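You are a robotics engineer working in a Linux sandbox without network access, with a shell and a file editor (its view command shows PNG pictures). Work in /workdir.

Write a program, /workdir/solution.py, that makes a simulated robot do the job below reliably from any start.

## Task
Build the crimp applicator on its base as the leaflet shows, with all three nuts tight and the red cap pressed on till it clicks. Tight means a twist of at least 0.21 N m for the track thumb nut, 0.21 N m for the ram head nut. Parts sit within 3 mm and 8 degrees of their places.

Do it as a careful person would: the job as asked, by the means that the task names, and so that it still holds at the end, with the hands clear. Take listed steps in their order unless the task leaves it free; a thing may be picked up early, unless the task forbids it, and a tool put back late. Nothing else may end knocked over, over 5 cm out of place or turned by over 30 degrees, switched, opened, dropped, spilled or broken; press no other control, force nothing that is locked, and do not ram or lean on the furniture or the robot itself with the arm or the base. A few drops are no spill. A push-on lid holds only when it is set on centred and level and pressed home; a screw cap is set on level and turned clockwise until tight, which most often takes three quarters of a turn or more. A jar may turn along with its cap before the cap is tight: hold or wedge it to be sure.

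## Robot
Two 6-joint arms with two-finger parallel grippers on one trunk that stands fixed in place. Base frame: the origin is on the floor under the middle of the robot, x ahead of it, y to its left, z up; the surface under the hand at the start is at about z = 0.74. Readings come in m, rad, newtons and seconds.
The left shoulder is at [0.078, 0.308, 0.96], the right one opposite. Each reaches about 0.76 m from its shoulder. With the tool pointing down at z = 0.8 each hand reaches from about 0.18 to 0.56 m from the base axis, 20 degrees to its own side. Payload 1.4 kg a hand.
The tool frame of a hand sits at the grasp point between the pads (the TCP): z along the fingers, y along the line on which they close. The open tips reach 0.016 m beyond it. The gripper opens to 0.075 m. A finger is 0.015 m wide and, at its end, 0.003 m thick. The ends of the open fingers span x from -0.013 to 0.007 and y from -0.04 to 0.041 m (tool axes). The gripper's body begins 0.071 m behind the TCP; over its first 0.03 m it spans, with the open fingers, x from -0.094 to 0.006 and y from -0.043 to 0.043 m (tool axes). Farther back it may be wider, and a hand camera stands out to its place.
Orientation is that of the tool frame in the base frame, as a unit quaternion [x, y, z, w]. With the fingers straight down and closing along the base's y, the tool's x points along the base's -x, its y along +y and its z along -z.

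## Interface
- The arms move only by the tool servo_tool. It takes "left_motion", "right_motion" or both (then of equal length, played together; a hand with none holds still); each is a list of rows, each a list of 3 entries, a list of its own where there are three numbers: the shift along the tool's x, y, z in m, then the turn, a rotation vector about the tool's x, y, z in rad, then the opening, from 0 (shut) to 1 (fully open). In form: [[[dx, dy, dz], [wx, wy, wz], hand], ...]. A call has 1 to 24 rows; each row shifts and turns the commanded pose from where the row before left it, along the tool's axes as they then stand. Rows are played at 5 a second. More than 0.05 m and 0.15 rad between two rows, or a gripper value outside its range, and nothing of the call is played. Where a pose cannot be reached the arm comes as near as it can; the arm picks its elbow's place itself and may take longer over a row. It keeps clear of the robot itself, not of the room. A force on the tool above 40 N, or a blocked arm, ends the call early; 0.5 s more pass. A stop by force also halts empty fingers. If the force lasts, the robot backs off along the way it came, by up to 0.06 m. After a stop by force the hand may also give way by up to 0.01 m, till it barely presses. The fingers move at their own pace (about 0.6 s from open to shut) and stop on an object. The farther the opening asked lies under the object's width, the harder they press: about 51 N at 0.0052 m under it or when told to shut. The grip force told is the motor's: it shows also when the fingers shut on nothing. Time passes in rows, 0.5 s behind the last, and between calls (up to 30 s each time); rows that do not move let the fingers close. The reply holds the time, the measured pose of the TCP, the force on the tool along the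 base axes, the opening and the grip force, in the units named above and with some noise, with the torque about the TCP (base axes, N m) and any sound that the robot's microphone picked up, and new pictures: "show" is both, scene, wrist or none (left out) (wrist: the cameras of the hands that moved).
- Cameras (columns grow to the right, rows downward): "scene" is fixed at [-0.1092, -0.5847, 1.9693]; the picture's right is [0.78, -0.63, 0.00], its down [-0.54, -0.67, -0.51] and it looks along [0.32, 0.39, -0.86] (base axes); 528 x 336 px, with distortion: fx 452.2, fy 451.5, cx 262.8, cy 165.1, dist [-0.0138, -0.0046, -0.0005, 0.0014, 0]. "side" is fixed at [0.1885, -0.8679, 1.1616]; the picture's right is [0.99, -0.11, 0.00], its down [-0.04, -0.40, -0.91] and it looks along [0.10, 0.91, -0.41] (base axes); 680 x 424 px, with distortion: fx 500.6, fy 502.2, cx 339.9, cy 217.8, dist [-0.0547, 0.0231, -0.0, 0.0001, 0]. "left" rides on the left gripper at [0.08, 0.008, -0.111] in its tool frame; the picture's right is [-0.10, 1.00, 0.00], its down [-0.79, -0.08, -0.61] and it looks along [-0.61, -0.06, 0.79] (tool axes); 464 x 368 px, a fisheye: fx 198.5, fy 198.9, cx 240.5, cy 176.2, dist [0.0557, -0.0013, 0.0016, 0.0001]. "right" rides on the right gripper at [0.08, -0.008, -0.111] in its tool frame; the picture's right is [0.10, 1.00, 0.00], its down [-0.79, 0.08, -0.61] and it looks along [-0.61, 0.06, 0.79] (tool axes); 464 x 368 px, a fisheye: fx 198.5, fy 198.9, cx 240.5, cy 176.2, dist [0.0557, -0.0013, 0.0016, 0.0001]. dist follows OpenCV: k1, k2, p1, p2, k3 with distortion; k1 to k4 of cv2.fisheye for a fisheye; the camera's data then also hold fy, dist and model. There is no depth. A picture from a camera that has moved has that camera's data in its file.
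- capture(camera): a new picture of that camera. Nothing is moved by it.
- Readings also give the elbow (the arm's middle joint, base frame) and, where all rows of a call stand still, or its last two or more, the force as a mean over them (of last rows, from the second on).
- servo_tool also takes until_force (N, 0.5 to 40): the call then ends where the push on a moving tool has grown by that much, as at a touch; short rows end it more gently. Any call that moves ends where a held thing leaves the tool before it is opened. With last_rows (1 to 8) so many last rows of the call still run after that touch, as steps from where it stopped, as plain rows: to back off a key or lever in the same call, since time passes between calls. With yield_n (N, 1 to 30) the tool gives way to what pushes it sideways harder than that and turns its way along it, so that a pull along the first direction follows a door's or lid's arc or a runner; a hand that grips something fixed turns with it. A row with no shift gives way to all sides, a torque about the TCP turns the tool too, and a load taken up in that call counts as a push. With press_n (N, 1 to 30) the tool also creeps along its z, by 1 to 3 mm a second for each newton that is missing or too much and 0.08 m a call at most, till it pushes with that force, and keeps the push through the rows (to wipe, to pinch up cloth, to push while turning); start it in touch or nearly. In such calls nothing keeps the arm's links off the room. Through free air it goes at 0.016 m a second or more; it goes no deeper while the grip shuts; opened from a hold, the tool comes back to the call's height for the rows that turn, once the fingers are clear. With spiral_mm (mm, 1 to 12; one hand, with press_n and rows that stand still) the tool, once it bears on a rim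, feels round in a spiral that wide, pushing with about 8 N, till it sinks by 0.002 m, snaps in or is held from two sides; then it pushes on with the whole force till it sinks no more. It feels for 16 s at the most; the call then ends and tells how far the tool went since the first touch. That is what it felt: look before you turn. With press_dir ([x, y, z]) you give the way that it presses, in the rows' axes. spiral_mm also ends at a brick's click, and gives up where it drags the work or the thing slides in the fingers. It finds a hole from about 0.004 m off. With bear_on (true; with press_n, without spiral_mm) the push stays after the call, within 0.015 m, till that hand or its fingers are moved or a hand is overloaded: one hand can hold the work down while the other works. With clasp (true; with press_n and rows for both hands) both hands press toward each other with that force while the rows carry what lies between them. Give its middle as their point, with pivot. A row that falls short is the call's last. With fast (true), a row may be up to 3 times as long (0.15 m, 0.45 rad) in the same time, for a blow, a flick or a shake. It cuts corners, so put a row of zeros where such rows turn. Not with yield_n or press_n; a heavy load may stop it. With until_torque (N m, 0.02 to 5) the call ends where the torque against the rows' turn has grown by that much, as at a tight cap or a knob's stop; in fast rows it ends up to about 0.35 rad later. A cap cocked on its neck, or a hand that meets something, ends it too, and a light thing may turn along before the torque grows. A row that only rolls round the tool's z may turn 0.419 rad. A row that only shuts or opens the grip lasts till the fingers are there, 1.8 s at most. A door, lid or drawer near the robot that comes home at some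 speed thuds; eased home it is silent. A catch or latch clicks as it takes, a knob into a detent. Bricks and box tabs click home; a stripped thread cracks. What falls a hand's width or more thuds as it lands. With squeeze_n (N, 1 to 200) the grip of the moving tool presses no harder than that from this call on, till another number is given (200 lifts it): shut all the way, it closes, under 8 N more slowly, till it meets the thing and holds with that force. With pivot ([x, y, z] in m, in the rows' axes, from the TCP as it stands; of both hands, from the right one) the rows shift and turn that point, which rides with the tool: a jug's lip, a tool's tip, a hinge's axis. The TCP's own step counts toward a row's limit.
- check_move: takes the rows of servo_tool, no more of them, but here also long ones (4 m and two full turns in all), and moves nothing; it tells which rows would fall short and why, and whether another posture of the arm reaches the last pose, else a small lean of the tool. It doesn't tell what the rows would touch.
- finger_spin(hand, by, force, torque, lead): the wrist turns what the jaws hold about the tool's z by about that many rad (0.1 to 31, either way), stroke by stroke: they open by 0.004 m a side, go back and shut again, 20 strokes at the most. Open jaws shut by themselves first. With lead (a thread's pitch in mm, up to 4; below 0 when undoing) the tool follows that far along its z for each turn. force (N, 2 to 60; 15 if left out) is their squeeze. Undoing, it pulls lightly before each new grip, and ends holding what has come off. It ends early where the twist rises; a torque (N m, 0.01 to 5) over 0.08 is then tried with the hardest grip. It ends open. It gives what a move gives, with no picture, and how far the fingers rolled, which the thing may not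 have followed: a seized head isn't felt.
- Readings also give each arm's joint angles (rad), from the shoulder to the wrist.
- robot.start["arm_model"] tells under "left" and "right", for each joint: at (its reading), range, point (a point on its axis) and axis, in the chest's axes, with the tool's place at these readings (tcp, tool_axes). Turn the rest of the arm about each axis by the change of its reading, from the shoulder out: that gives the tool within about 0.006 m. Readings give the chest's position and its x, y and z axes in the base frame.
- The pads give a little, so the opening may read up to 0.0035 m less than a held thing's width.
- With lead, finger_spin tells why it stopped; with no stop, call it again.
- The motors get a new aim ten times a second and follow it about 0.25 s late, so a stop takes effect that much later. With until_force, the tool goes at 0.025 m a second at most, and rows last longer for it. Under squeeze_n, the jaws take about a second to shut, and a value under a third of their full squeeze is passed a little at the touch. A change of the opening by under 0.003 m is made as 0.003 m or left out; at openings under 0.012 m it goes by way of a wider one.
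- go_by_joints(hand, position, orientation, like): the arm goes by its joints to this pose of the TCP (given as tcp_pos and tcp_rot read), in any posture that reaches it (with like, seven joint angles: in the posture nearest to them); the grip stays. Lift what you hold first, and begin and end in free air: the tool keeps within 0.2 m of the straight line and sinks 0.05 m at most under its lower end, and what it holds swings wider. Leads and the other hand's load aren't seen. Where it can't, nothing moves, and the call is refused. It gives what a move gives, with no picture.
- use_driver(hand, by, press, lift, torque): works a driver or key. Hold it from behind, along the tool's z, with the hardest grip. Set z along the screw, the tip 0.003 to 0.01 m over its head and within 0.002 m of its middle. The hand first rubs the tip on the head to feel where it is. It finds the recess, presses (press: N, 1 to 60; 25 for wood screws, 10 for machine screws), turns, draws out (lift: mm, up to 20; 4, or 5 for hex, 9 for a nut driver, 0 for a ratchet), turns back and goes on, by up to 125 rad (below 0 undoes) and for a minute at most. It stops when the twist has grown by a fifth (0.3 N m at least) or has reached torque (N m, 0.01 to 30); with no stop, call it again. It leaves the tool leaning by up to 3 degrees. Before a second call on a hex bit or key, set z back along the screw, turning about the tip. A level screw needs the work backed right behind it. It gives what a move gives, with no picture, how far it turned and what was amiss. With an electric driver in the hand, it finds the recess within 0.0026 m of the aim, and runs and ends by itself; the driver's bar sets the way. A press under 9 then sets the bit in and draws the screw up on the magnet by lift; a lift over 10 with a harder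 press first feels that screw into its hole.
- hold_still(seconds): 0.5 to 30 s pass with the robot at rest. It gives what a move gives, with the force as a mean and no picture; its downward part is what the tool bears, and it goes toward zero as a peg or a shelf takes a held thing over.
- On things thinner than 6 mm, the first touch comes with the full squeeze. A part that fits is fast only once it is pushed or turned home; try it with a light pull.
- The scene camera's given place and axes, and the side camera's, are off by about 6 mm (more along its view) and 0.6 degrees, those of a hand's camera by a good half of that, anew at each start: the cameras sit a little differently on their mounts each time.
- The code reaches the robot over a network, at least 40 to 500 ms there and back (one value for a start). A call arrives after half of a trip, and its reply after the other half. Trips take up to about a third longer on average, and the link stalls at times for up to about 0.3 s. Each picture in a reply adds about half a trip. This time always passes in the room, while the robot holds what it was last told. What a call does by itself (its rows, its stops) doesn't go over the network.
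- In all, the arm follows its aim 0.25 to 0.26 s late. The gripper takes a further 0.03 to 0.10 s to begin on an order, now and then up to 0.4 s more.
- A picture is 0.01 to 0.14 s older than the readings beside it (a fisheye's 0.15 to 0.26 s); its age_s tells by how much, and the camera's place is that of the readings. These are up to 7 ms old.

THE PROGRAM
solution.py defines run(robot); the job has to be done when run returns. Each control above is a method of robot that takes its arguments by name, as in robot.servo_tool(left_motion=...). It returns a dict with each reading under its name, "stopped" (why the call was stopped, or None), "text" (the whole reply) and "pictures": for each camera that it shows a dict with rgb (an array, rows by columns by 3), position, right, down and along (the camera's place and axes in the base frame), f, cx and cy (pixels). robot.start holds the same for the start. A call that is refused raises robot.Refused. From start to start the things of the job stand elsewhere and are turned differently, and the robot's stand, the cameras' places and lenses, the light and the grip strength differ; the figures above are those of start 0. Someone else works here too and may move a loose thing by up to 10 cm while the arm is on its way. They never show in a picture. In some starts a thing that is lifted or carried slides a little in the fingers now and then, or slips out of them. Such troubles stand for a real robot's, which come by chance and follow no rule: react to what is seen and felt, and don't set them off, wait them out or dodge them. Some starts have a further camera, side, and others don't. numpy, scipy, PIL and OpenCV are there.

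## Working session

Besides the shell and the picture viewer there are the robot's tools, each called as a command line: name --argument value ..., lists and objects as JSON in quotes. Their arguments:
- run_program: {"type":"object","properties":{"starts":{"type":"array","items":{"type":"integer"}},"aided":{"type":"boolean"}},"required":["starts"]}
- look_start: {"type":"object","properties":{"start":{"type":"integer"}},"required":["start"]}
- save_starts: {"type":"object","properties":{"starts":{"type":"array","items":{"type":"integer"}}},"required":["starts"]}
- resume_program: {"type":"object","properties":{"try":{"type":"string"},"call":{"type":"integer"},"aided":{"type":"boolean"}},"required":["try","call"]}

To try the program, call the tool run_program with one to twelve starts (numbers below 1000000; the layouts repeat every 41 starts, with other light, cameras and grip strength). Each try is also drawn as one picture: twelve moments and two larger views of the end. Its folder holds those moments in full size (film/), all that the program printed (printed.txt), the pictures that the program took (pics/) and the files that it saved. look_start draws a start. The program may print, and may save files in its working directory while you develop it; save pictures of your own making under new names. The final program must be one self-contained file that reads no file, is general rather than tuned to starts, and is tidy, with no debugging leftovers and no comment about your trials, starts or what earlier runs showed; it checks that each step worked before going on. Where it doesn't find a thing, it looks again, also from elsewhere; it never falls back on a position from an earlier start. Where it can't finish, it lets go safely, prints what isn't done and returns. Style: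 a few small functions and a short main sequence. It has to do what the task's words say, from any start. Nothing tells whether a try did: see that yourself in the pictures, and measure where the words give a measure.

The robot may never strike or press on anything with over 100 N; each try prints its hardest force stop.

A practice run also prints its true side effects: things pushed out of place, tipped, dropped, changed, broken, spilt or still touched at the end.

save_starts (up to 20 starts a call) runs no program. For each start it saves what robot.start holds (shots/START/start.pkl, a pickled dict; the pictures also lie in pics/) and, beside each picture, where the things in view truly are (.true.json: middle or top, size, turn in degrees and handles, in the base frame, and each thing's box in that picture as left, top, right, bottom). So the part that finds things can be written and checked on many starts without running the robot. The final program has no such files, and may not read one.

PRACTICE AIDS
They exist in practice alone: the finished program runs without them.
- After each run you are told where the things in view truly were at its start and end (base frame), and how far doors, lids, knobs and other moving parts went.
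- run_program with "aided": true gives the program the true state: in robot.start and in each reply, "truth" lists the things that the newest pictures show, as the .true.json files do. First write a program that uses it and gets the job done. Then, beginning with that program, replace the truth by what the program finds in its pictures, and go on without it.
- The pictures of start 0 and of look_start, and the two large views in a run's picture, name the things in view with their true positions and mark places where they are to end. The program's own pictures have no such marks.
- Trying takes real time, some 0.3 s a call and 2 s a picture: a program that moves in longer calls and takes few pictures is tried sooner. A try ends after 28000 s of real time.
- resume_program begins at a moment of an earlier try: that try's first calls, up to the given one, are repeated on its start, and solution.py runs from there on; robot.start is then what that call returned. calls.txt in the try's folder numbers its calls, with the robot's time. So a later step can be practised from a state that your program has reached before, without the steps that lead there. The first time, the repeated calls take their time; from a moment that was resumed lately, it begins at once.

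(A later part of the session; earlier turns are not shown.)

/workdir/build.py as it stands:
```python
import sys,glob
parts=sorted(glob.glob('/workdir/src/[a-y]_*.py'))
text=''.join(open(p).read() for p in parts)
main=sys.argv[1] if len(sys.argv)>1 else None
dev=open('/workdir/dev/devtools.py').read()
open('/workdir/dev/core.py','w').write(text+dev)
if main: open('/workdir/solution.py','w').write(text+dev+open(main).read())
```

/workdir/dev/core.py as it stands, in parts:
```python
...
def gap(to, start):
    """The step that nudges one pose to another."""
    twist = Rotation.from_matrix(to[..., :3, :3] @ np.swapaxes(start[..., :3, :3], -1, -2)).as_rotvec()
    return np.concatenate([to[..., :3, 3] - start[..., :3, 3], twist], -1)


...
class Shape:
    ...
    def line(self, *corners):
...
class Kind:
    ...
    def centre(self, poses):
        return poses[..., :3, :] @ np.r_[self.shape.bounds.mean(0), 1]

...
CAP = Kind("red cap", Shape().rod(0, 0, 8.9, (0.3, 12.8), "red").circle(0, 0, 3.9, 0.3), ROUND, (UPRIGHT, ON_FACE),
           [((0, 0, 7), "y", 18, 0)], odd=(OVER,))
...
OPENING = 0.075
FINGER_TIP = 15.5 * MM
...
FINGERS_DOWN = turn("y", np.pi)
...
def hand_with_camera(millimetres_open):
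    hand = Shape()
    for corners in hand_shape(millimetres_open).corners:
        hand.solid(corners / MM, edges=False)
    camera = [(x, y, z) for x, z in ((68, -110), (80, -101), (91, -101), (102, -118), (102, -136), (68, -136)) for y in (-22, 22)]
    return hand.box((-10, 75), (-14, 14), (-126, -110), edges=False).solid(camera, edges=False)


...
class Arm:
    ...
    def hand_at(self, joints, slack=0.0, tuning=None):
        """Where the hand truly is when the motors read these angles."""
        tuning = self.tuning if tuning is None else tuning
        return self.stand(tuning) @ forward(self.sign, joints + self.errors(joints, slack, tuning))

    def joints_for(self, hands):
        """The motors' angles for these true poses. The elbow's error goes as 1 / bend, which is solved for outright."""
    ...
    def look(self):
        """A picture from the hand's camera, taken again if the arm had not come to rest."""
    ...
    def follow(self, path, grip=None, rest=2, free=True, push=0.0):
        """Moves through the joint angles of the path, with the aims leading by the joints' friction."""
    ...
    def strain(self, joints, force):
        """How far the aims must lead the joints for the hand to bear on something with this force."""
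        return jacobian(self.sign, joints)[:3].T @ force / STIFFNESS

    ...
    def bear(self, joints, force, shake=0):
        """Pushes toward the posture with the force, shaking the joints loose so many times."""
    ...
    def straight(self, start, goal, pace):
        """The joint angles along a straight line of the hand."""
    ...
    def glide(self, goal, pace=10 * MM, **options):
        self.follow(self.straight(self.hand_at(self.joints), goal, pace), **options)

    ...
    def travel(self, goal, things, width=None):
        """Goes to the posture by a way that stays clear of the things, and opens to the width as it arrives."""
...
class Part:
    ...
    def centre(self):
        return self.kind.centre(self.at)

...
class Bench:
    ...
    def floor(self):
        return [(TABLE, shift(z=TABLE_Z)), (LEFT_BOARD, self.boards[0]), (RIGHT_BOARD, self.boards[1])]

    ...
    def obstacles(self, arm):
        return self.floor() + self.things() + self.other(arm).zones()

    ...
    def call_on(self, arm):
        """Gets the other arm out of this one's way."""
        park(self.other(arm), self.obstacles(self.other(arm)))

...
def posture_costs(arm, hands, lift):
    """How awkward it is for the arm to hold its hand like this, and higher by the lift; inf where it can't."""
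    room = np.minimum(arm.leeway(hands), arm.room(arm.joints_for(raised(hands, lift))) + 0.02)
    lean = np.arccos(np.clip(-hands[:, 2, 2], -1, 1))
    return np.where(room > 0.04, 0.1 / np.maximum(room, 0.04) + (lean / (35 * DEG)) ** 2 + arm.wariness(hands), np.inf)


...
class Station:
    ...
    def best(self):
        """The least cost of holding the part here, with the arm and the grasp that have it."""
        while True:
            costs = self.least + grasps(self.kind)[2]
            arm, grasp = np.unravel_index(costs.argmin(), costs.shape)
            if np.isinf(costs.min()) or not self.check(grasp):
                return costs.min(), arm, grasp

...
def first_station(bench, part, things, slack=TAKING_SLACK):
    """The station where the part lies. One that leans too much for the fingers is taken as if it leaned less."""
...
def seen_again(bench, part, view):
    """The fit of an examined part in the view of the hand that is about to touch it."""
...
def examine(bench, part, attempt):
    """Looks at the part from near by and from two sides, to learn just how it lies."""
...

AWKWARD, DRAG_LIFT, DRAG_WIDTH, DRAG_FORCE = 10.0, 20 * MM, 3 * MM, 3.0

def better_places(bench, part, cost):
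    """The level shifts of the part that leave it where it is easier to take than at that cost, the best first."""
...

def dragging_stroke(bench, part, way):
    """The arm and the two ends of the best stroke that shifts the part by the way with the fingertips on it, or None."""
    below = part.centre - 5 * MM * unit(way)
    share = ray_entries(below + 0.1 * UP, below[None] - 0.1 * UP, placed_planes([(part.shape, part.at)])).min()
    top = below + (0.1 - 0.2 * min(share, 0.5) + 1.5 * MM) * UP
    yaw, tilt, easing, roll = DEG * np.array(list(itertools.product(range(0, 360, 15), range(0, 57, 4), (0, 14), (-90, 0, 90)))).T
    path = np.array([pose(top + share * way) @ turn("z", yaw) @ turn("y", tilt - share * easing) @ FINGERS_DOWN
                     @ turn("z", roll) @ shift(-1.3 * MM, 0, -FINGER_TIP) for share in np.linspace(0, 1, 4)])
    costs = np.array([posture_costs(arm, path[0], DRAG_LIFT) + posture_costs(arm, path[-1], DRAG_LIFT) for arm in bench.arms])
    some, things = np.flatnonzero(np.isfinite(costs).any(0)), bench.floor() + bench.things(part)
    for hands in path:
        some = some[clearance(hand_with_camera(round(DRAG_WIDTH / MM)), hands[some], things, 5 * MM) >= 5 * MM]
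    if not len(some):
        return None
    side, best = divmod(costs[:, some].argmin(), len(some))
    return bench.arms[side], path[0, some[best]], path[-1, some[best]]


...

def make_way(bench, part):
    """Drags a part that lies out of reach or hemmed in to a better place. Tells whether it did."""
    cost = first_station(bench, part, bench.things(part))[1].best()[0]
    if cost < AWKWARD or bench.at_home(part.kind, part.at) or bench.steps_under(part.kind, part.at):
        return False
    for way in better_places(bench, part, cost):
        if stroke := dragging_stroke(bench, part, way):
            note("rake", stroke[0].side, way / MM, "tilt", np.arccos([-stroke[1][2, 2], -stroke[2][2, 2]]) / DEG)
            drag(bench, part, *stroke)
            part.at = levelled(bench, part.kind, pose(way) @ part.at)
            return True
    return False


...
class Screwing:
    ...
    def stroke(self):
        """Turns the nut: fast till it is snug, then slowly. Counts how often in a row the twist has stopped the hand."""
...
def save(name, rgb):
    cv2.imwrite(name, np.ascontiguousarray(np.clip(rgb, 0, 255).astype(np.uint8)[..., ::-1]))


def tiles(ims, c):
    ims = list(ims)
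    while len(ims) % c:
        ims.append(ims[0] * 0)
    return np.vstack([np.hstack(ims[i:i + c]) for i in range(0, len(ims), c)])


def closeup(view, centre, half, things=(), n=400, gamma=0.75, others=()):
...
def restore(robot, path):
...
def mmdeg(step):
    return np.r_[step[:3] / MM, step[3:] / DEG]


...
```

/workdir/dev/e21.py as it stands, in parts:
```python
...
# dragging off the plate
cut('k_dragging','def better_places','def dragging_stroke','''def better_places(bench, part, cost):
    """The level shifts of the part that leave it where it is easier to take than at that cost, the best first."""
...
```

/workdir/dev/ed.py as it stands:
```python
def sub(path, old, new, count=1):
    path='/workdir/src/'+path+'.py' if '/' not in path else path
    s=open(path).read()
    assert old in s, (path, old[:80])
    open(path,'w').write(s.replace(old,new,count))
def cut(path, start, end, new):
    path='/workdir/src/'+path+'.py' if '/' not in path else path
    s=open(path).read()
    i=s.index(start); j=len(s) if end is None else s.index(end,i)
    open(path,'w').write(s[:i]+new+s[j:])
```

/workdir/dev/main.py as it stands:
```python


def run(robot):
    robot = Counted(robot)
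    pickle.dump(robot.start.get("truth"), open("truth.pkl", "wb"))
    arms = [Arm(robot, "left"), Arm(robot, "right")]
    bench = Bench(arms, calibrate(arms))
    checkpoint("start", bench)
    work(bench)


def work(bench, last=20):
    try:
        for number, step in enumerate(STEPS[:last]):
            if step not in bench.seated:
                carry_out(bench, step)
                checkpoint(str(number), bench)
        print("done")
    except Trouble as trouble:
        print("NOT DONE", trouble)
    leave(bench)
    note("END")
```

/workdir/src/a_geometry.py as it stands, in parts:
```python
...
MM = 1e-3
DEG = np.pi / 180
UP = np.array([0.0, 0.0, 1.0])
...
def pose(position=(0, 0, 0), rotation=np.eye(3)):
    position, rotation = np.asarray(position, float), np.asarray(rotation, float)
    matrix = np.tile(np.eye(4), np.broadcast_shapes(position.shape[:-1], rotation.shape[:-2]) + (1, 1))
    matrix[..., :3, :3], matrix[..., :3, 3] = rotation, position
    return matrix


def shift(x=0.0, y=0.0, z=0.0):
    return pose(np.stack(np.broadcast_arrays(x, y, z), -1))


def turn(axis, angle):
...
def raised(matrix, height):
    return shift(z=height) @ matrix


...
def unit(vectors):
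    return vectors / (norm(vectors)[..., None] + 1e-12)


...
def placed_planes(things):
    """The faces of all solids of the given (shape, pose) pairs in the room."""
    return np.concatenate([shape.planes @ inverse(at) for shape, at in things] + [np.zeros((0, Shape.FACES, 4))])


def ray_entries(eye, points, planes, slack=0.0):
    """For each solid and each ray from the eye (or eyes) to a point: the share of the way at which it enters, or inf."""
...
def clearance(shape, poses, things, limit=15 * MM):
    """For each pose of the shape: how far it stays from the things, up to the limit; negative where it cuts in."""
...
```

```bash
cd /workdir; cp -r src src_bak_056; cd dev; cat > e23.py <<'E'
from ed import *
cut('k_dragging','def dragging_stroke','def make_way','''def strokes(start, way, width):
    """Paths of the hand, in many attitudes, on which the lowest corner of the upper pad goes from the start along the way."""
    yaw, tilt, easing, roll = DEG * np.array(list(itertools.product(range(0, 360, 10), range(0, 57, 4), (0, 14), range(-180, 180, 15)))).T
    shares = np.linspace(0, 1, 4)[:, None]
    pads = pose(start + shares[..., None] * way) @ turn("z", yaw) @ turn("y", tilt - shares * easing) @ FINGERS_DOWN @ turn("z", roll)
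    corners = np.clip(1.3 * MM - 0.02 * pads[0, :, 2, 0], -3 * MM, 5.7 * MM)
    return pads @ shift(-corners, -np.sign(pads[0, :, 2, 1]) * width / 2, -FINGER_TIP)


def dragging_stroke(bench, part, way):
    """The arm, the opening and the two ends of the best stroke that shifts the part by the way, or None.

    The fingers' hard backs slide on a part, so a pad is to bear on it: with the fingers shut and level, or one on it and one beside it."""
    below = part.centre - 3 * MM * unit(way)
    share = ray_entries(below + 0.1 * UP, below[None] - 0.1 * UP, placed_planes([(part.shape, part.at)])).min()
    things, options = bench.floor() + bench.things(part), []
    for arm, width in itertools.product(bench.arms, (3 * MM, 16 * MM)):
        paths, shape = strokes(below + (0.1 - 0.2 * min(share, 0.5)) * UP, way, width), hand_with_camera(round(width / MM))
        sunk = np.maximum(-clearance(shape, raised(paths[0], MM), [(part.shape, part.at)], MM), 0)
        paths = raised(paths, sunk)
        slant = np.abs(paths[0, :, 2, 1]) * np.where(sunk > 0, -1, 1)
        costs = posture_costs(arm, paths[0], DRAG_LIFT) + posture_costs(arm, paths[-1], DRAG_LIFT) + np.interp(slant, (-0.3, 0, 0.3), (5, 1, 0))
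        some = np.flatnonzero(np.isfinite(costs))
        for hands in paths:
            some = some[clearance(shape, hands[some], things, 4 * MM) >= 4 * MM]
        options += [(costs[best], arm, width, paths[0, best], paths[-1, best]) for best in some[np.argsort(costs[some])[:1]]]
    return min(options, key=lambda option: option[0])[1:] if options else None


def drag(bench, part, arm, width, first, last):
    bench.call_on(arm)
    arm.travel(arm.joints_for(raised(first, DRAG_LIFT)), bench.obstacles(arm), width)
    off = pose(part.kind.centre(seen_again(bench, part, arm.look()).at) - part.centre)
    for _ in range(2):
        arm.glide(raised(off @ first, 3 * MM), pace=4 * MM, grip=width / OPENING)
    path = arm.straight(off @ first, off @ last, 3 * MM)
    arm.bear(path[0], -DRAG_FORCE * UP)
    arm.follow(path, free=False, push=np.array([arm.strain(joints, -DRAG_FORCE * UP) for joints in path]))
    arm.glide(raised(arm.hand, DRAG_LIFT), free=False)


''')
sub('k_dragging','AWKWARD, DRAG_LIFT, DRAG_WIDTH, DRAG_FORCE = 10.0, 20 * MM, 3 * MM, 3.0','AWKWARD, DRAG_LIFT, DRAG_FORCE = 10.0, 20 * MM, 3.0')
sub('k_dragging','np.arccos([-stroke[1][2, 2], -stroke[2][2, 2]]) / DEG)','np.arccos([-stroke[2][2, 2], -stroke[3][2, 2]]) / DEG, stroke[1], stroke[2][2, :2])')
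E
python e23.py; cd ..; python build.py dev/main.py; sed -n 1,75p src/a_geometry.py; grep -n "def clearance" -A32 src/a_geometry.py; cat dev/ed.py
```

```text
"""Builds the crimp applicator with two soft arms that see through their hand cameras."""
import contextlib
import copy
import itertools
from dataclasses import dataclass, field
from functools import cached_property, lru_cache

import cv2
import numpy as np
from scipy.ndimage import gaussian_filter
from scipy.optimize import least_squares, milp
from scipy.sparse.csgraph import dijkstra
from scipy.spatial import ConvexHull, cKDTree
from scipy.spatial.transform import Rotation

MM = 1e-3
DEG = np.pi / 180
UP = np.array([0.0, 0.0, 1.0])
TABLE_Z = 0.74


class Trouble(Exception):
    """A step did not work out; it may be tried again."""


class Surprise(Trouble):
    """Things are not where they were seen last."""


# ---------------------------------------------------------------- poses (4 x 4 matrices, or arrays of them)

def pose(position=(0, 0, 0), rotation=np.eye(3)):
    position, rotation = np.asarray(position, float), np.asarray(rotation, float)
    matrix = np.tile(np.eye(4), np.broadcast_shapes(position.shape[:-1], rotation.shape[:-2]) + (1, 1))
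    matrix[..., :3, :3], matrix[..., :3, 3] = rotation, position
    return matrix


def shift(x=0.0, y=0.0, z=0.0):
    return pose(np.stack(np.broadcast_arrays(x, y, z), -1))


def turn(axis, angle):
    angle = np.asarray(angle, float)
    i, j = {"x": (1, 2), "y": (2, 0), "z": (0, 1)}[axis]
    matrix = np.tile(np.eye(4), angle.shape + (1, 1))
    matrix[..., i, i] = matrix[..., j, j] = np.cos(angle)
    matrix[..., j, i], matrix[..., i, j] = np.sin(angle), -np.sin(angle)
    return matrix


def products(*sets):
    """All products of one pose from each set."""
    result = np.eye(4)[None]
    for poses in sets:
        result = (result[:, None] @ np.reshape(poses, (1, -1, 4, 4))).reshape(-1, 4, 4)
    return result


def inverse(matrix):
    return np.linalg.inv(matrix)


def carry(matrix, points):
    origin = matrix[..., None, :3, 3] if matrix.ndim > 2 else matrix[:3, 3]
    return points @ np.swapaxes(matrix[..., :3, :3], -1, -2) + origin


def nudged(matrix, step):
    """The pose after a shift and a turn about its own origin, both along the outer axes."""
    step = np.asarray(step, float)
    return pose(matrix[..., :3, 3] + step[..., :3], Rotation.from_rotvec(step[..., 3:]).as_matrix() @ matrix[..., :3, :3])


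def gap(to, start):
250:def clearance(shape, poses, things, limit=15 * MM):
251-    """For each pose of the shape: how far it stays from the things, up to the limit; negative where it cuts in."""
252-    result = np.full(len(poses), limit)
253-    for other, at in things:
254-        relative = inverse(at) @ poses
255-        corners = carry(relative, shape.vertices)
256-        near = ((corners.max(1) > other.bounds[0] - limit) & (corners.min(1) < other.bounds[1] + limit)).all(-1)
257-        near &= result > -3 * MM
258-        if near.any():
259-            distance = nearest_solid(other, relative[near], shape.probes, limit)
260-            if len(other.probes) < 3000:
261-                distance = np.minimum(distance, nearest_solid(shape, inverse(relative[near]), other.probes, limit))
262-            result[near] = np.minimum(result[near], distance)
263-    return result
def sub(path, old, new, count=1):
    path='/workdir/src/'+path+'.py' if '/' not in path else path
    s=open(path).read()
    assert old in s, (path, old[:80])
    open(path,'w').write(s.replace(old,new,count))
def cut(path, start, end, new):
    path='/workdir/src/'+path+'.py' if '/' not in path else path
    s=open(path).read()
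    i=s.index(start); j=len(s) if end is None else s.index(end,i)
    open(path,'w').write(s[:i]+new+s[j:])
```

```bash
cd /workdir/dev; cat > e24.py <<'E'
from ed import *
cut('k_dragging','def strokes','def drag(','''def strokes(start, way, aside):
    """Paths of the hand, in many attitudes, that lead a fingertip's corner along the way; it lies so far up the closing line."""
    yaw, tilt, easing, roll = DEG * np.array(list(itertools.product(range(0, 360, 12), range(0, 57, 4), (0, 14), range(0, 360, 15)))).T
    shares = np.linspace(0, 1, 4)[:, None]
    tips = pose(start + shares[..., None] * way) @ turn("z", yaw) @ turn("y", tilt - shares * easing) @ FINGERS_DOWN @ turn("z", roll)
    x_rise, y_rise = tips[0, :, 2, :2].T
    return tips @ shift(-np.clip(1.3 - 20 * x_rise, -3, 5.7) * MM, -np.clip(10 * y_rise, -1, 1) * aside, -FINGER_TIP)


def dragging_stroke(bench, part, way):
    """The arm, the opening and the two ends of the best stroke that shifts the part by the way, or None.

    A finger's hard back slides on a part, so a pad is to bear on it: both, shut and level, or the upper one alone."""
    below, body = part.centre - 3 * MM * unit(way), [(part.shape, part.at)]
    share = ray_entries(below + 0.1 * UP, below[None] - 0.1 * UP, placed_planes(body)).min()
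    things, options = bench.floor() + bench.things(part), []
    for width, aside in ((3 * MM, -4.5 * MM), (16 * MM, 8 * MM)):
        paths, shape = strokes(below + (0.1 - 0.2 * min(share, 0.5)) * UP, way, aside), hand_with_camera(round(width / MM))
        slipping = np.interp(np.abs(paths[0, :, 2, 1]) * np.sign(aside), (-0.3, 0, 0.3), (5, 1.5, 0))
        costs = np.array([posture_costs(arm, paths[0], DRAG_LIFT) + posture_costs(arm, paths[-1], DRAG_LIFT) + slipping for arm in bench.arms])
        some = np.argsort(costs.min(0))[:min(np.isfinite(costs).any(0).sum(), 2500)]
        some = some[clearance(shape, raised(paths[0, some], 3 * MM), body, MM) > 0]
        for hands in paths:
            some = some[clearance(shape, hands[some], things, 4 * MM) >= 4 * MM]
        options += [(costs[:, i].min(), bench.arms[costs[:, i].argmin()], width, paths[0, i], paths[-1, i]) for i in some[:1]]
    return min(options, key=lambda option: option[0])[1:] if options else None


''')
E
python e24.py; cd ..; python build.py dev/main.py; cd dev; cat > t71.py <<'E'
from t37 import *
import sys,time
for run,k in (('055_start133',5),('044_start51',5)):
  bench = restore(Rb, f"/workdir/runs/{run}/cp_{k}.pkl")
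  part = next(p for p in bench.loose if p.kind is CAP)
  for way in better_places(bench, part, np.inf)[:3]:
    t=time.time()
    arm,w,a,b=dragging_stroke(bench, part, way)
    print(run, way, arm.side, w, np.arccos([-a[2,2],-b[2,2]])/DEG, a[2,:2], arm.joints_for(a), time.time()-t)
E
OMP_NUM_THREADS=1 python t71.py
```

```text
055_start133 [-0.05  0.03  0.  ] left 0.016 [52. 38.] [-0.68  0.39] [-0.21  1.44  0.58  0.27  0.32  0.78] 1.465625524520874
055_start133 [-0.03  0.05  0.  ] left 0.016 [52. 52.] [-0.68  0.39] [-0.21  1.43  0.6   0.26  0.32  0.77] 1.356414556503296
055_start133 [-0.03  0.01  0.  ] left 0.003 [52. 38.] [ 0.   -0.79] [-0.17  1.36  0.87  0.02  0.03 -1.56] 1.2955117225646973
044_start51 [-0.05  0.03  0.  ] left 0.016 [52. 38.] [-0.68  0.39] [-0.22  1.43  0.61  0.25  0.3   0.75] 1.4870548248291016
044_start51 [-0.03  0.05  0.  ] left 0.016 [52. 52.] [-0.68  0.39] [-0.22  1.42  0.63  0.24  0.3   0.75] 1.4730534553527832
044_start51 [-0.03  0.01  0.  ] left 0.003 [48. 34.] [ 0.19 -0.72] [-0.18  1.36  0.84  0.11 -0.   -1.85] 1.519885540008545
```

```bash
cd /workdir; cat > dev/m_exp.py <<'E'


def run(robot):
    bench = restore(robot, "/workdir/runs/055_start133/cp_5.pkl")
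    part = next(p for p in bench.loose if p.kind is CAP)
    examine(bench, part, 0)
    cost = first_station(bench, part, bench.things(part))[1].best()[0]
    way = better_places(bench, part, cost)[0]
    arm, width, first, last = dragging_stroke(bench, part, way)
    print("way", way, "cost", cost, width)
    ims = []
    def state(name, goal):
        v = arm.look()
        ims.append(closeup(v, part.centre + way / 3, 0.05, [(CAP.shape, part.at)], 300))
        print(name, "miss", mmdeg(gap(arm.hand, goal)), arm.force, arm.width)
    bench.call_on(arm)
    arm.travel(arm.joints_for(raised(first, DRAG_LIFT)), bench.obstacles(arm), width)
    state("hover", raised(first, DRAG_LIFT))
    off = pose(part.kind.centre(seen_again(bench, part, arm.look()).at) - part.centre)
    for _ in range(2):
        arm.glide(raised(off @ first, 3 * MM), pace=4 * MM, grip=width / OPENING)
    state("near", off @ first)
    path = arm.straight(off @ first, off @ last, 3 * MM)
    arm.bear(path[0], -DRAG_FORCE * UP)
    state("bear", off @ first)
    for piece in np.array_split(path, 4):
        arm.follow(piece, free=False, push=np.array([arm.strain(joints, -DRAG_FORCE * UP) for joints in piece]))
        state("drag", arm.hand_at(piece[-1]))
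    arm.glide(raised(arm.hand, DRAG_LIFT), free=False)
    state("up", arm.hand)
    save("exp.png", tiles(ims, 4))
E
python build.py dev/m_exp.py
```

```text
(no output)
```

resume_program --try "055_start133" --call 268 --aided true

```text
start 133: the program ran to its end; ended at 708 s after 24 calls; force stops 0; side effects: none; picture: runs/057_start133/film.png
truly, at the start (base frame, m): applicator base middle [0.585, 0.07, 0.778], turned -90.0 degrees; track spacer middle [0.435, 0.31, 0.756], turned -90.0 degrees; drag washer middle [0.495, 0.31, 0.752], turned -90.0 degrees; track spacer middle [0.377, 0.442, 0.75], turned 96.0 degrees; drag washer middle [0.496, 0.216, 0.75], turned 10.0 degrees; feed track middle [0.421, 0.385, 0.753], turned -173.0 degrees; strip guide middle [0.51, 0.405, 0.752], turned -90.0 degrees; pivot bush middle [0.627, 0.31, 0.754], turned -90.0 degrees; feed lever middle [0.57, 0.406, 0.753], turned -90.0 degrees; applicator ram middle [0.586, -0.125, 0.8], turned -90.0 degrees; wire anvil middle [0.483, -0.135, 0.761], turned 150.0 degrees; wire crimper middle [0.627, -0.215, 0.779], turned -90.0 degrees; insulation anvil middle [0.381, -0.308, 0.753], turned -157.0 degrees; insulation crimper middle [0.627, -0.285, 0.779], turned -90.0 degrees; wire dial middle [0.412, -0.102, 0.753], turned 12.0 degrees; insulation dial middle [0.413, -0.191, 0.753], turned 101.0 degrees
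truly, at the end (base frame, m): applicator base middle [0.585, 0.07, 0.778], turned -90.0 degrees; track spacer middle [0.57, 0.15, 0.766], turned 83.0 degrees; drag washer middle [0.495, 0.31, 0.752], turned -90.0 degrees; track spacer middle [0.57, 0.091, 0.766], turned -172.0 degrees; drag washer middle [0.496, 0.216, 0.75], turned 10.0 degrees; feed track middle [0.421, 0.385, 0.753], turned -173.0 degrees; strip guide middle [0.51, 0.405, 0.752], turned -90.0 degrees; pivot bush middle [0.621, 0.14, 0.764], turned -121.0 degrees; feed lever middle [0.62, 0.113, 0.775], turned -90.0 degrees; applicator ram middle [0.586, -0.125, 0.8], turned -90.0 degrees; wire anvil middle [0.582, 0.02, 0.773], turned 90.0 degrees; wire crimper middle [0.627, -0.215, 0.779], turned -90.0 degrees; insulation anvil middle [0.56, 0.02, 0.773], turned -90.0 degrees; insulation crimper middle [0.627, -0.285, 0.779], turned -90.0 degrees; wire dial middle [0.412, -0.102, 0.753], turned 12.0 degrees; insulation dial middle [0.413, -0.191, 0.753], turned 101.0 degrees
way [-0.05  0.03  0.  ] cost inf 0.016
hover miss [-0.55  1.2   1.75  0.03 -0.14 -0.05] [-0.9  0.5  0.8] 0.0164
near miss [ 1.26  1.08  3.35  0.08  0.07 -0.05] [-0.4  1.   0.9] 0.0164
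bear miss [ 1.86  1.58 -1.63  0.06 -1.06 -0.06] [ 1.6 -0.8  3.7] 0.0158
drag miss [ 3.26 -0.4  -2.76 -0.46 -1.   -0.19] [ 1.6 -0.4  1.3] 0.0158
drag miss [ 2.32 -1.01 -4.4  -0.52 -0.75 -0.21] [ 3.1 -1.6  0.8] 0.0157
drag miss [ 1.79 -2.43 -4.72 -0.68 -0.64 -0.07] [ 2.6 -1.4  1. ] 0.0156
drag miss [ 2.06 -1.95 -5.1  -0.52 -0.85 -0.3 ] [ 2.4 -1.1  0.7] 0.0157
up miss [-0.    0.05 -0.    0.    0.    0.  ] [ 1.7 -1.1 -0.5] 0.0157
```

View /workdir/runs/057_start133/exp.png

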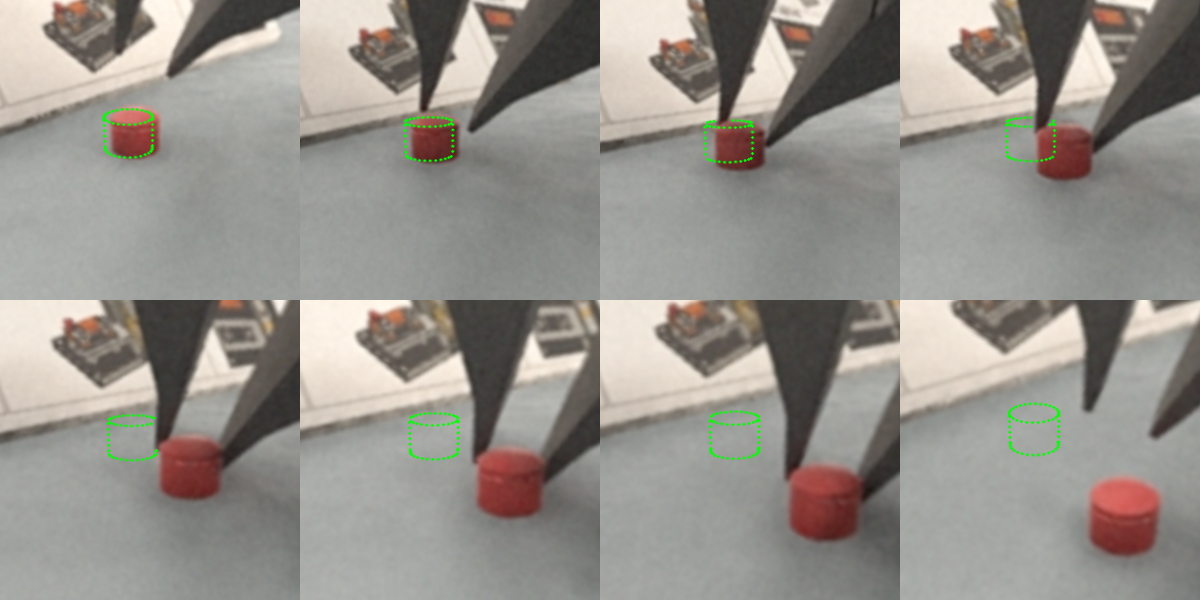

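```bash
cd /workdir; cat src/m_mounting.py src/n_screwing.py
```

```text
# ---------------------------------------------------------------- setting a held part on its pins or in its slot

CATCH, SCATTER = 1.1 * MM, 0.8 * MM
LEANING_DEPTH = 6.9  # a leaning lever this far down has caught both its pins, and settles when let go of
RAM_SAG = shift(TOWER[0] * MM, 0, 55 * MM) @ turn("y", -0.9 * DEG) @ shift(-TOWER[0] * MM, 0, -55 * MM)
WIND_UP = FRICTION * np.array([-2.5, -2.5, -0.5, 1, 1, 0])[:, None]


def stud_base(bench, step, view):
    """The base's pose as the view has it; for the parts that go on the ram, as the ram tells it, which has some play."""
    base = bench.see_base(view)
    if step.entry < RAM_TOP:
        return base
    others = [(shape, base @ inverse(bench.base) @ at) for shape, at in bench.applicator(RAM_STEP)]
    base = base @ RAM_SAG
    found = fit(RAM.shape, base @ RAM_STEP.seat, [view], spread((0.4, 0.4, 0.3), (0.5, 0.5, 1.3)), others)
    note("  ram", round(found.support, 2), found.count, mmdeg(gap(found.at, base @ RAM_STEP.seat)))
    return found.at @ inverse(RAM_STEP.seat) if found.support > 0.3 else base


class Mounting:
    """A held part on its way into its place. Heights are those of its underside over the table, in mm."""

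    def __init__(self, bench, arm, step, spin):
        self.bench, self.arm, self.step, self.spin, self.part = bench, arm, step, spin, arm.load
        self.base, self.belief, self.landings = bench.base, np.ones(700), []

    def hand_for(self, height, offset=(0, 0, 0)):
        over = shift(offset[0], offset[1], (height - self.step.place[2]) * MM) @ self.step.seat @ turn("z", offset[2])
        return self.base @ over @ self.spin @ inverse(self.part.in_hand)

    @property
    def pose(self):
        return inverse(self.base @ self.step.seat) @ self.arm.hand @ self.part.in_hand @ inverse(self.spin)

    @property
    def height(self):
        return self.pose[2, 3] / MM + self.step.place[2]

    @property
    def offset(self):
        return np.r_[self.pose[:2, 3], heading(self.pose)]

    def measure(self):
        """Finds the base and the held part in one picture, so that the arm's own errors drop out."""
        arm, view = self.arm, self.arm.look()
        self.base = stud_base(self.bench, self.step, view)
        others = [(shape, self.base @ inverse(self.bench.base) @ at) for shape, at in self.bench.applicator()]
        fit_held(arm, view, others)
        show(view, self.part.shape, arm.hand @ self.part.in_hand, [(BASE, self.base)])
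        held_truth(arm, self.base)

    def peck(self, offset, force=4.0):
        """Brings every joint to its angle from the same side, then lowers the part by the shoulder alone."""
        arm, goal = self.arm, self.hand_for(self.step.entry, offset)
        joints = arm.reach(goal)
        joints = arm.reach(goal @ inverse(arm.hand_at(joints, 1.0)) @ arm.hand_at(joints))
        aim = arm.aim_for(joints)
        lower = aim + SHOULDER * (FRICTION[1] + np.array([-0.5, 0, 0.4])[:, None] * DEG)
        press = lower[-1] + arm.strain(joints, -force * UP)
        if not arm.send([*(aim - 0.7 * DEG * SHOULDER + WIND_UP), *lower, press], rest=1):
            raise Trouble("the part met something hard")
        arm.pass_through(joints - DEG)
        arm.read(arm.reply)

    @property
    def leans(self):
        return self.spin[2, 2] ** 2 < 0.995

    @property
    def depth(self):
        return self.step.entry - self.height

    @property
    def is_home(self):
        return self.height < self.step.place[2] + 2.5

    def seen_depth(self):
        """How far the part is in by the camera, which the arm's give does not deceive."""
        base = self.base
        with contextlib.suppress(Surprise):
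            self.measure()
        depth, self.base = self.depth, base
        note("  depth by camera %.1f" % depth)
        return depth

    def is_in(self):
        """Whether the part has found its hole. A nut sinks only as far as the thread's beginning."""
        if self.part.kind not in NUTS:
            return self.depth >= 6.5 or (self.depth > 2 and self.seen_depth() > 2.8)
        dropped = len(self.landings) > 0 and self.depth > max(np.median(self.landings), -2.5) + 3.3
        return dropped or (self.depth > 2.4 and self.seen_depth() > 2.3)

    def enter(self):
        """Pecks where the hole is likeliest to be, given the pecks that failed, till the part sinks in."""
        span = 0 if self.part.kind.is_round else self.step.span * MM
        ray = self.base[:3, :3].T @ (self.arm.hand @ self.arm.mount)[:3, 2]
        rng = np.random.default_rng(0)
        errors = np.vstack([np.diag([0.6 * MM, 0.6 * MM, 0.6 * DEG * (span > 0)]), 1.3 * MM * ray * [1, 1, 0]])
        holes = rng.normal(size=(len(self.belief), 4)) @ errors * rng.choice([1, 1, 2.2], (len(self.belief), 1))

        def chance(aims, blur):
            apart = aims[..., None, :] - holes
            miss = np.hypot(np.abs(apart[..., 0]) + np.abs(apart[..., 2]) * span, apart[..., 1])
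            return 0.9 / (1 + np.exp(np.minimum((miss - CATCH) / blur, 50)))

        self.belief, drift = np.sqrt(self.belief), np.zeros(3)
        for count in range(1, 9):
            aim = holes[(chance(holes, 0.6 * SCATTER) @ self.belief).argmax()]
            self.peck(aim - drift)
            note("  peck aim", aim / (MM, MM, DEG), "got", self.offset / (MM, MM, DEG), "h %.1f" % (self.height - self.step.entry), "F", self.arm.force)
            if self.is_in() or self.height > self.step.entry + 6:
                return self.height < self.step.entry and norm(self.offset[:2]) < 7 * MM
            miss = self.offset - aim
            self.landings.append(self.depth)
            drift += miss * (0.8 if norm(miss[:2]) > 3 * MM else 1 / (count + 1))
            self.belief *= 1 - chance(self.offset, 0.25 * MM)
        return False

    def sink(self, height, offset, force=4.0, shake=0):
        path = self.arm.straight(self.hand_for(self.height, offset), self.hand_for(max(height, self.step.place[2]), offset), 4 * MM)
        if not shake:
            self.arm.follow(path, free=False, rest=0)
        self.arm.bear(path[-1], -force * UP, shake)
        note("  lower", self.offset / (MM, MM, DEG), "h %.1f" % (self.height - self.step.place[2]), "F", self.arm.force)

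    def lower(self):
        """Takes the part down its pins or slot, shaking it past what it catches on. Tells if it got well in."""
        entry, seat, offset = self.step.entry, self.step.place[2], self.offset
        for shake in (0, 1):
            if self.depth < 9:
                self.sink(entry - 12, offset, shake=shake)
        if self.depth < 9 and self.seen_depth() < 5.5:
            return False
        if not self.is_home:
            self.sink(seat, offset)
        for shake, share in ((1, 0), (2, -0.5)):
            if not self.is_home:
                height = self.height
                self.arm.glide(self.hand_for(min(height + 4, entry - 6), share * offset), free=False, rest=0)
                self.sink(height - 6 * shake, share * offset, 4.0 + 2 * shake, shake)
                if not self.is_home and self.height < height - 4:
                    self.sink(seat, share * offset)
        return True

    def press_home(self):
        """Pushes ever harder till the part is heard to snap on."""
        for force in (5, 8, 11, 15, 19, 24):
            if "snap" not in self.arm.heard:
                self.arm.bear(self.arm.reach(self.hand_for(self.step.place[2], self.offset)), -force * UP)
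                note("  press", force, self.offset / (MM, MM, DEG), "h %.1f" % (self.height - self.step.place[2]), "F", self.arm.force)
        if "snap" not in self.arm.heard:
            raise Trouble(f"the {self.part.kind.name} does not click")

    def come_over(self):
        """Brings the part over its place, by way of a look from above all that stands on the base."""
        arm, hover = self.arm, self.step.entry + HOVER
        rise = max(carry(at, shape.vertices)[:, 2].max() for shape, at in self.bench.applicator()) - TABLE_Z - hover * MM
        self.bench.call_on(arm)
        if rise > 0:
            arm.travel(arm.exits(arm.reach(self.hand_for(hover)))[int(rise > 0.02)], self.bench.obstacles(arm))
            self.measure()
        arm.travel(arm.joints_for(self.hand_for(hover)), self.bench.obstacles(arm))

    def go_up(self):
        with contextlib.suppress(Trouble):
            self.arm.glide(raised(self.arm.hand, (self.step.entry + HOVER - self.height) * MM), pace=5 * MM, free=False)

    def go_in(self, last_try):
        """Puts the part in from over its place. Tells whether it can be let go of."""
        self.part.tries += 1
        self.measure()
        if not self.enter():
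            return False
        if self.part.kind is CAP:
            self.press_home()
        if self.part.kind in (CAP, *NUTS):
            return True
        if not self.lower():
            return False
        enough = LEANING_DEPTH if self.leans else self.step.entry - self.step.place[2] - 3
        return self.is_home or self.seen_depth() > (min(8.5, enough) if last_try else enough)

    def run(self):
        """Puts the part in and lets go of it. Tells whether it was felt to reach its seat."""
        self.arm.heard = ""
        self.come_over()
        try:
            for attempt in range(3):
                if attempt:
                    self.go_up()
                    self.arm.glide(self.hand_for(self.step.entry + HOVER), pace=5 * MM)
                if self.go_in(attempt == 2):
                    break
            else:
                raise Trouble(f"the {self.part.kind.name} does not go in")
        except Trouble:
            self.go_up()
            raise
        felt_home = self.is_home
        self.bench.seated.append(self.step)
        self.bench.turns = 0.0
        let_go(self.arm, LEAVING_SLACK)
        return felt_home


def seat_fits(bench, step, view, rise):
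    """The part's fits in the view: so far over its seat, and at steps higher up on its pins or in its slot."""
    base = stud_base(bench, step, view)
    seat, others = raised(base @ step.seat, rise), [(shape, base @ inverse(bench.base) @ at) for shape, at in bench.applicator(step)]
    fits = [fit(step.kind.shape, raised(seat, height * MM), [view], spread((0.4, 0.4, 0.8), (1.5, 1.5, 1.5)), others, (3, 2, 2, 1.5, 1.5))
            for height in (0, *np.arange(5, step.entry - step.place[2] + 4, 2.5))]
    note("  seat", fits[0].count, mmdeg(gap(fits[0].at, seat)), "like %.2f" % fits[0].likeness, np.array([each.support for each in fits]))
    show(view, step.kind.shape, fits[0].at)
    return fits


def check_seat(bench, arm, step, felt_home, rise=0.0):
    """Makes sure by the camera that the part sits in its place; if it does not, it counts as loose again."""
    centre, views, fits = step.kind.centre(bench.base @ step.seat), [], []
    for number in range(4):
        views.append(look_at(arm, bench, centre, [view.eye for view in views], step) if number else arm.look())
        with contextlib.suppress(Surprise):
            row = seat_fits(bench, step, views[-1], rise)
            if row[0].count > 15:
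                fits.append(row)
                low, *highs = np.mean([[each.support * (each.count > 15) for each in row] for row in fits], 0)
                if low > (max(0.25, max(highs) - 0.08) if felt_home else max(0.3, *highs)) and row[0].likeness > 0.35:
                    return
    if not fits:
        raise Surprise("the base is not where it was")
    caught = max(highs) > max(low + (0.15 if felt_home else 0.05), 0.28)
    if caught or max(row[0].likeness for row in fits) < (0.25 if felt_home else 0.4):
        bench.seated.remove(step)
        at = fits[-1][1 + np.argmax(highs)].at
        bench.loose.append(Part(step.kind, at, 0.3, level=False, fell=at))
        raise (Trouble if caught else Surprise)(f"the {step.kind.name} is not in its seat")


# ---------------------------------------------------------------- screwing a nut down

SNUG, TIGHT = 0.18, 0.36
THREAD_TURNS, PITCH = 6.2, 1 * MM
STROKE_SLACK = 11 * MM
STROKE_PACE = np.array([0.05, 0.08, 0.12, 0.15, 0.15, 0.4])


def stroke_rows(joints):
    """How many rows it takes from each posture to the next, for the hand to stay on its arc."""
    return np.abs(np.diff(joints, axis=0) / STROKE_PACE).max(1)


def best_stroke(bench, step, whim):
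    """The arm, the hold and the two ends of the stroke that turns the seated nut fastest, well within reach."""
    seat = bench.base @ step.seat
    station = Station(bench, step.kind, seat, bench.things(step), STROKE_SLACK, 10 * MM)
    holds, _, own = grasps(step.kind)
    choices, best = np.flatnonzero(np.arange(len(own)) // len(TILTS) == 1), (np.inf,)
    for side, grasp in itertools.product((0, 1), choices):
        station.check(grasp)
        fancy = whim * bench.dice.uniform()
        joints = np.tile(bench.arms[side].joints_for(raised(seat, 3 * MM) @ ROUND @ holds[grasp]), (2, 1))
        costs, rows = np.tile(station.costs[side, grasp], 2), stroke_rows(joints)
        costs[~((joints[:, 2] > 0.7) & (np.abs(joints[:, 3:5]).max(1) < 1.38))] = np.inf
        for first, count in itertools.product(np.flatnonzero(np.isfinite(costs[:len(ROUND)])), range(1, 14)):
            cost = 3 * (12 + 2 * rows[first:first + count].sum()) / count + costs[first:first + count + 1].max() / 2 + fancy
            if cost < best[0]:
                best = cost, bench.arms[side], holds[grasp], first * 15 * DEG, (first + count) * 15 * DEG
    if len(best) == 1:
        raise Trouble(f"no hand can turn the {step.kind.name}")
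    return best[1:]


class Screwing:
    """A hand at a nut that sits on its thread. Angles are those of the hand about the thread."""

    def __init__(self, bench, step, attempt):
        self.bench, self.step, self.width = bench, step, grasps(step.kind)[1][0]
        self.arm, self.hold, self.low, self.high = best_stroke(bench, step, min(attempt, 5))
        note("screw", self.arm.side, self.low / DEG, self.high / DEG, "tilt", np.arccos(-self.hold[2, 2]) / DEG)
        self.seat, self.stops = bench.base @ step.seat, 0

    @property
    def angle(self):
        middle = (self.low + self.high) / 2
        return middle + heading(inverse(self.seat @ turn("z", middle)) @ self.arm.hand @ inverse(self.hold))

    def hands(self, angles):
        return raised(self.seat, 0.6 * PITCH * max(THREAD_TURNS - 1 - self.bench.turns, 0)) @ turn("z", angles) @ self.hold

    def arc(self, start, end, pace, force=0.0):
        """The motor aims that take the hand from one angle to the other while it bears down with the force."""
        arm, angles = self.arm, np.linspace(start, end, 30)
        rows = np.r_[0, np.cumsum(np.maximum(stroke_rows(arm.joints_for(self.hands(angles))), abs(end - start) / 29 / pace))]
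        path = arm.joints_for(self.hands(np.interp(np.linspace(0, rows[-1], int(rows[-1]) + 2), rows, angles)))
        return path[1:] + arm.droop + FRICTION * np.sign(np.diff(path, axis=0)) + [arm.strain(each, -force * UP) for each in path[1:]]

    def regrip(self):
        """Opens the fingers, goes back to the stroke's beginning and shuts them."""
        arm, wide = self.arm, (self.width + STROKE_SLACK) / OPENING
        for _ in range(3):
            back = self.arc(self.angle, self.high, 0.4)
            played = arm.send([backward(arm.sign, arm.aim), *back, back[-1], back[-1]], [wide] * (len(back) + 2) + [0], 0, fast=True)
            if played or arm.stop:
                break
        arm.read(arm.reply)
        if not played or abs(arm.width - self.width) > 4 * MM:
            raise Trouble(f"the {self.step.kind.name} is not between the fingers")

    def stroke(self):
        """Turns the nut: fast till it is snug, then slowly. Counts how often in a row the twist has stopped the hand."""
        arm = self.arm
        if self.stops:
            arm.send(self.arc(self.high, max(self.low, self.high - 1.2), 0.06, 2), rest=0, until_torque=TIGHT)
        else:
            arm.send(self.arc(self.high, self.low, 0.4, 2), rest=0, fast=True, until_torque=SNUG)
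        arm.read(arm.reply)
        self.bench.turns += (self.high - self.angle) / (2 * np.pi)
        self.stops = self.stops + 1 if arm.stop else 0
        note("   stroke %.0f total %.2f" % ((self.high - self.angle) / DEG, self.bench.turns), self.stops, (inverse(self.hands(0) @ inverse(self.hold)) @ arm.hand @ inverse(self.hold))[:3, 3] / MM, "w %.1f" % (arm.width / MM), arm.force, arm.reply[arm.side + "_ft_torque"])
        if arm.stop and "torque" not in arm.stop:
            raise Trouble(f"the hand is stopped in turning the {self.step.kind.name}")

    def run(self):
        """Screws the nut down till it withstands the twist for tight again and again. Returns the arm that did it."""
        arm, bench, wide = self.arm, self.bench, self.width + STROKE_SLACK
        view = stand_off(bench, arm, self.hands(self.high), wide)
        self.seat = stud_base(bench, self.step, view) @ self.step.seat
        show(view, self.step.kind.shape, self.seat)
        try:
            arm.glide(self.hands(self.high), pace=6 * MM, grip=wide / OPENING)
            for _ in range(int((THREAD_TURNS + 2) * 2 * np.pi / (self.high - self.low)) + 8):
                self.regrip()
                self.stroke()
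                if self.stops >= (3 if bench.turns > THREAD_TURNS - 1.5 else 7):
                    return arm
        finally:
            withdraw(arm, wide)
        raise Trouble(f"the {self.step.kind.name} does not come tight")
```

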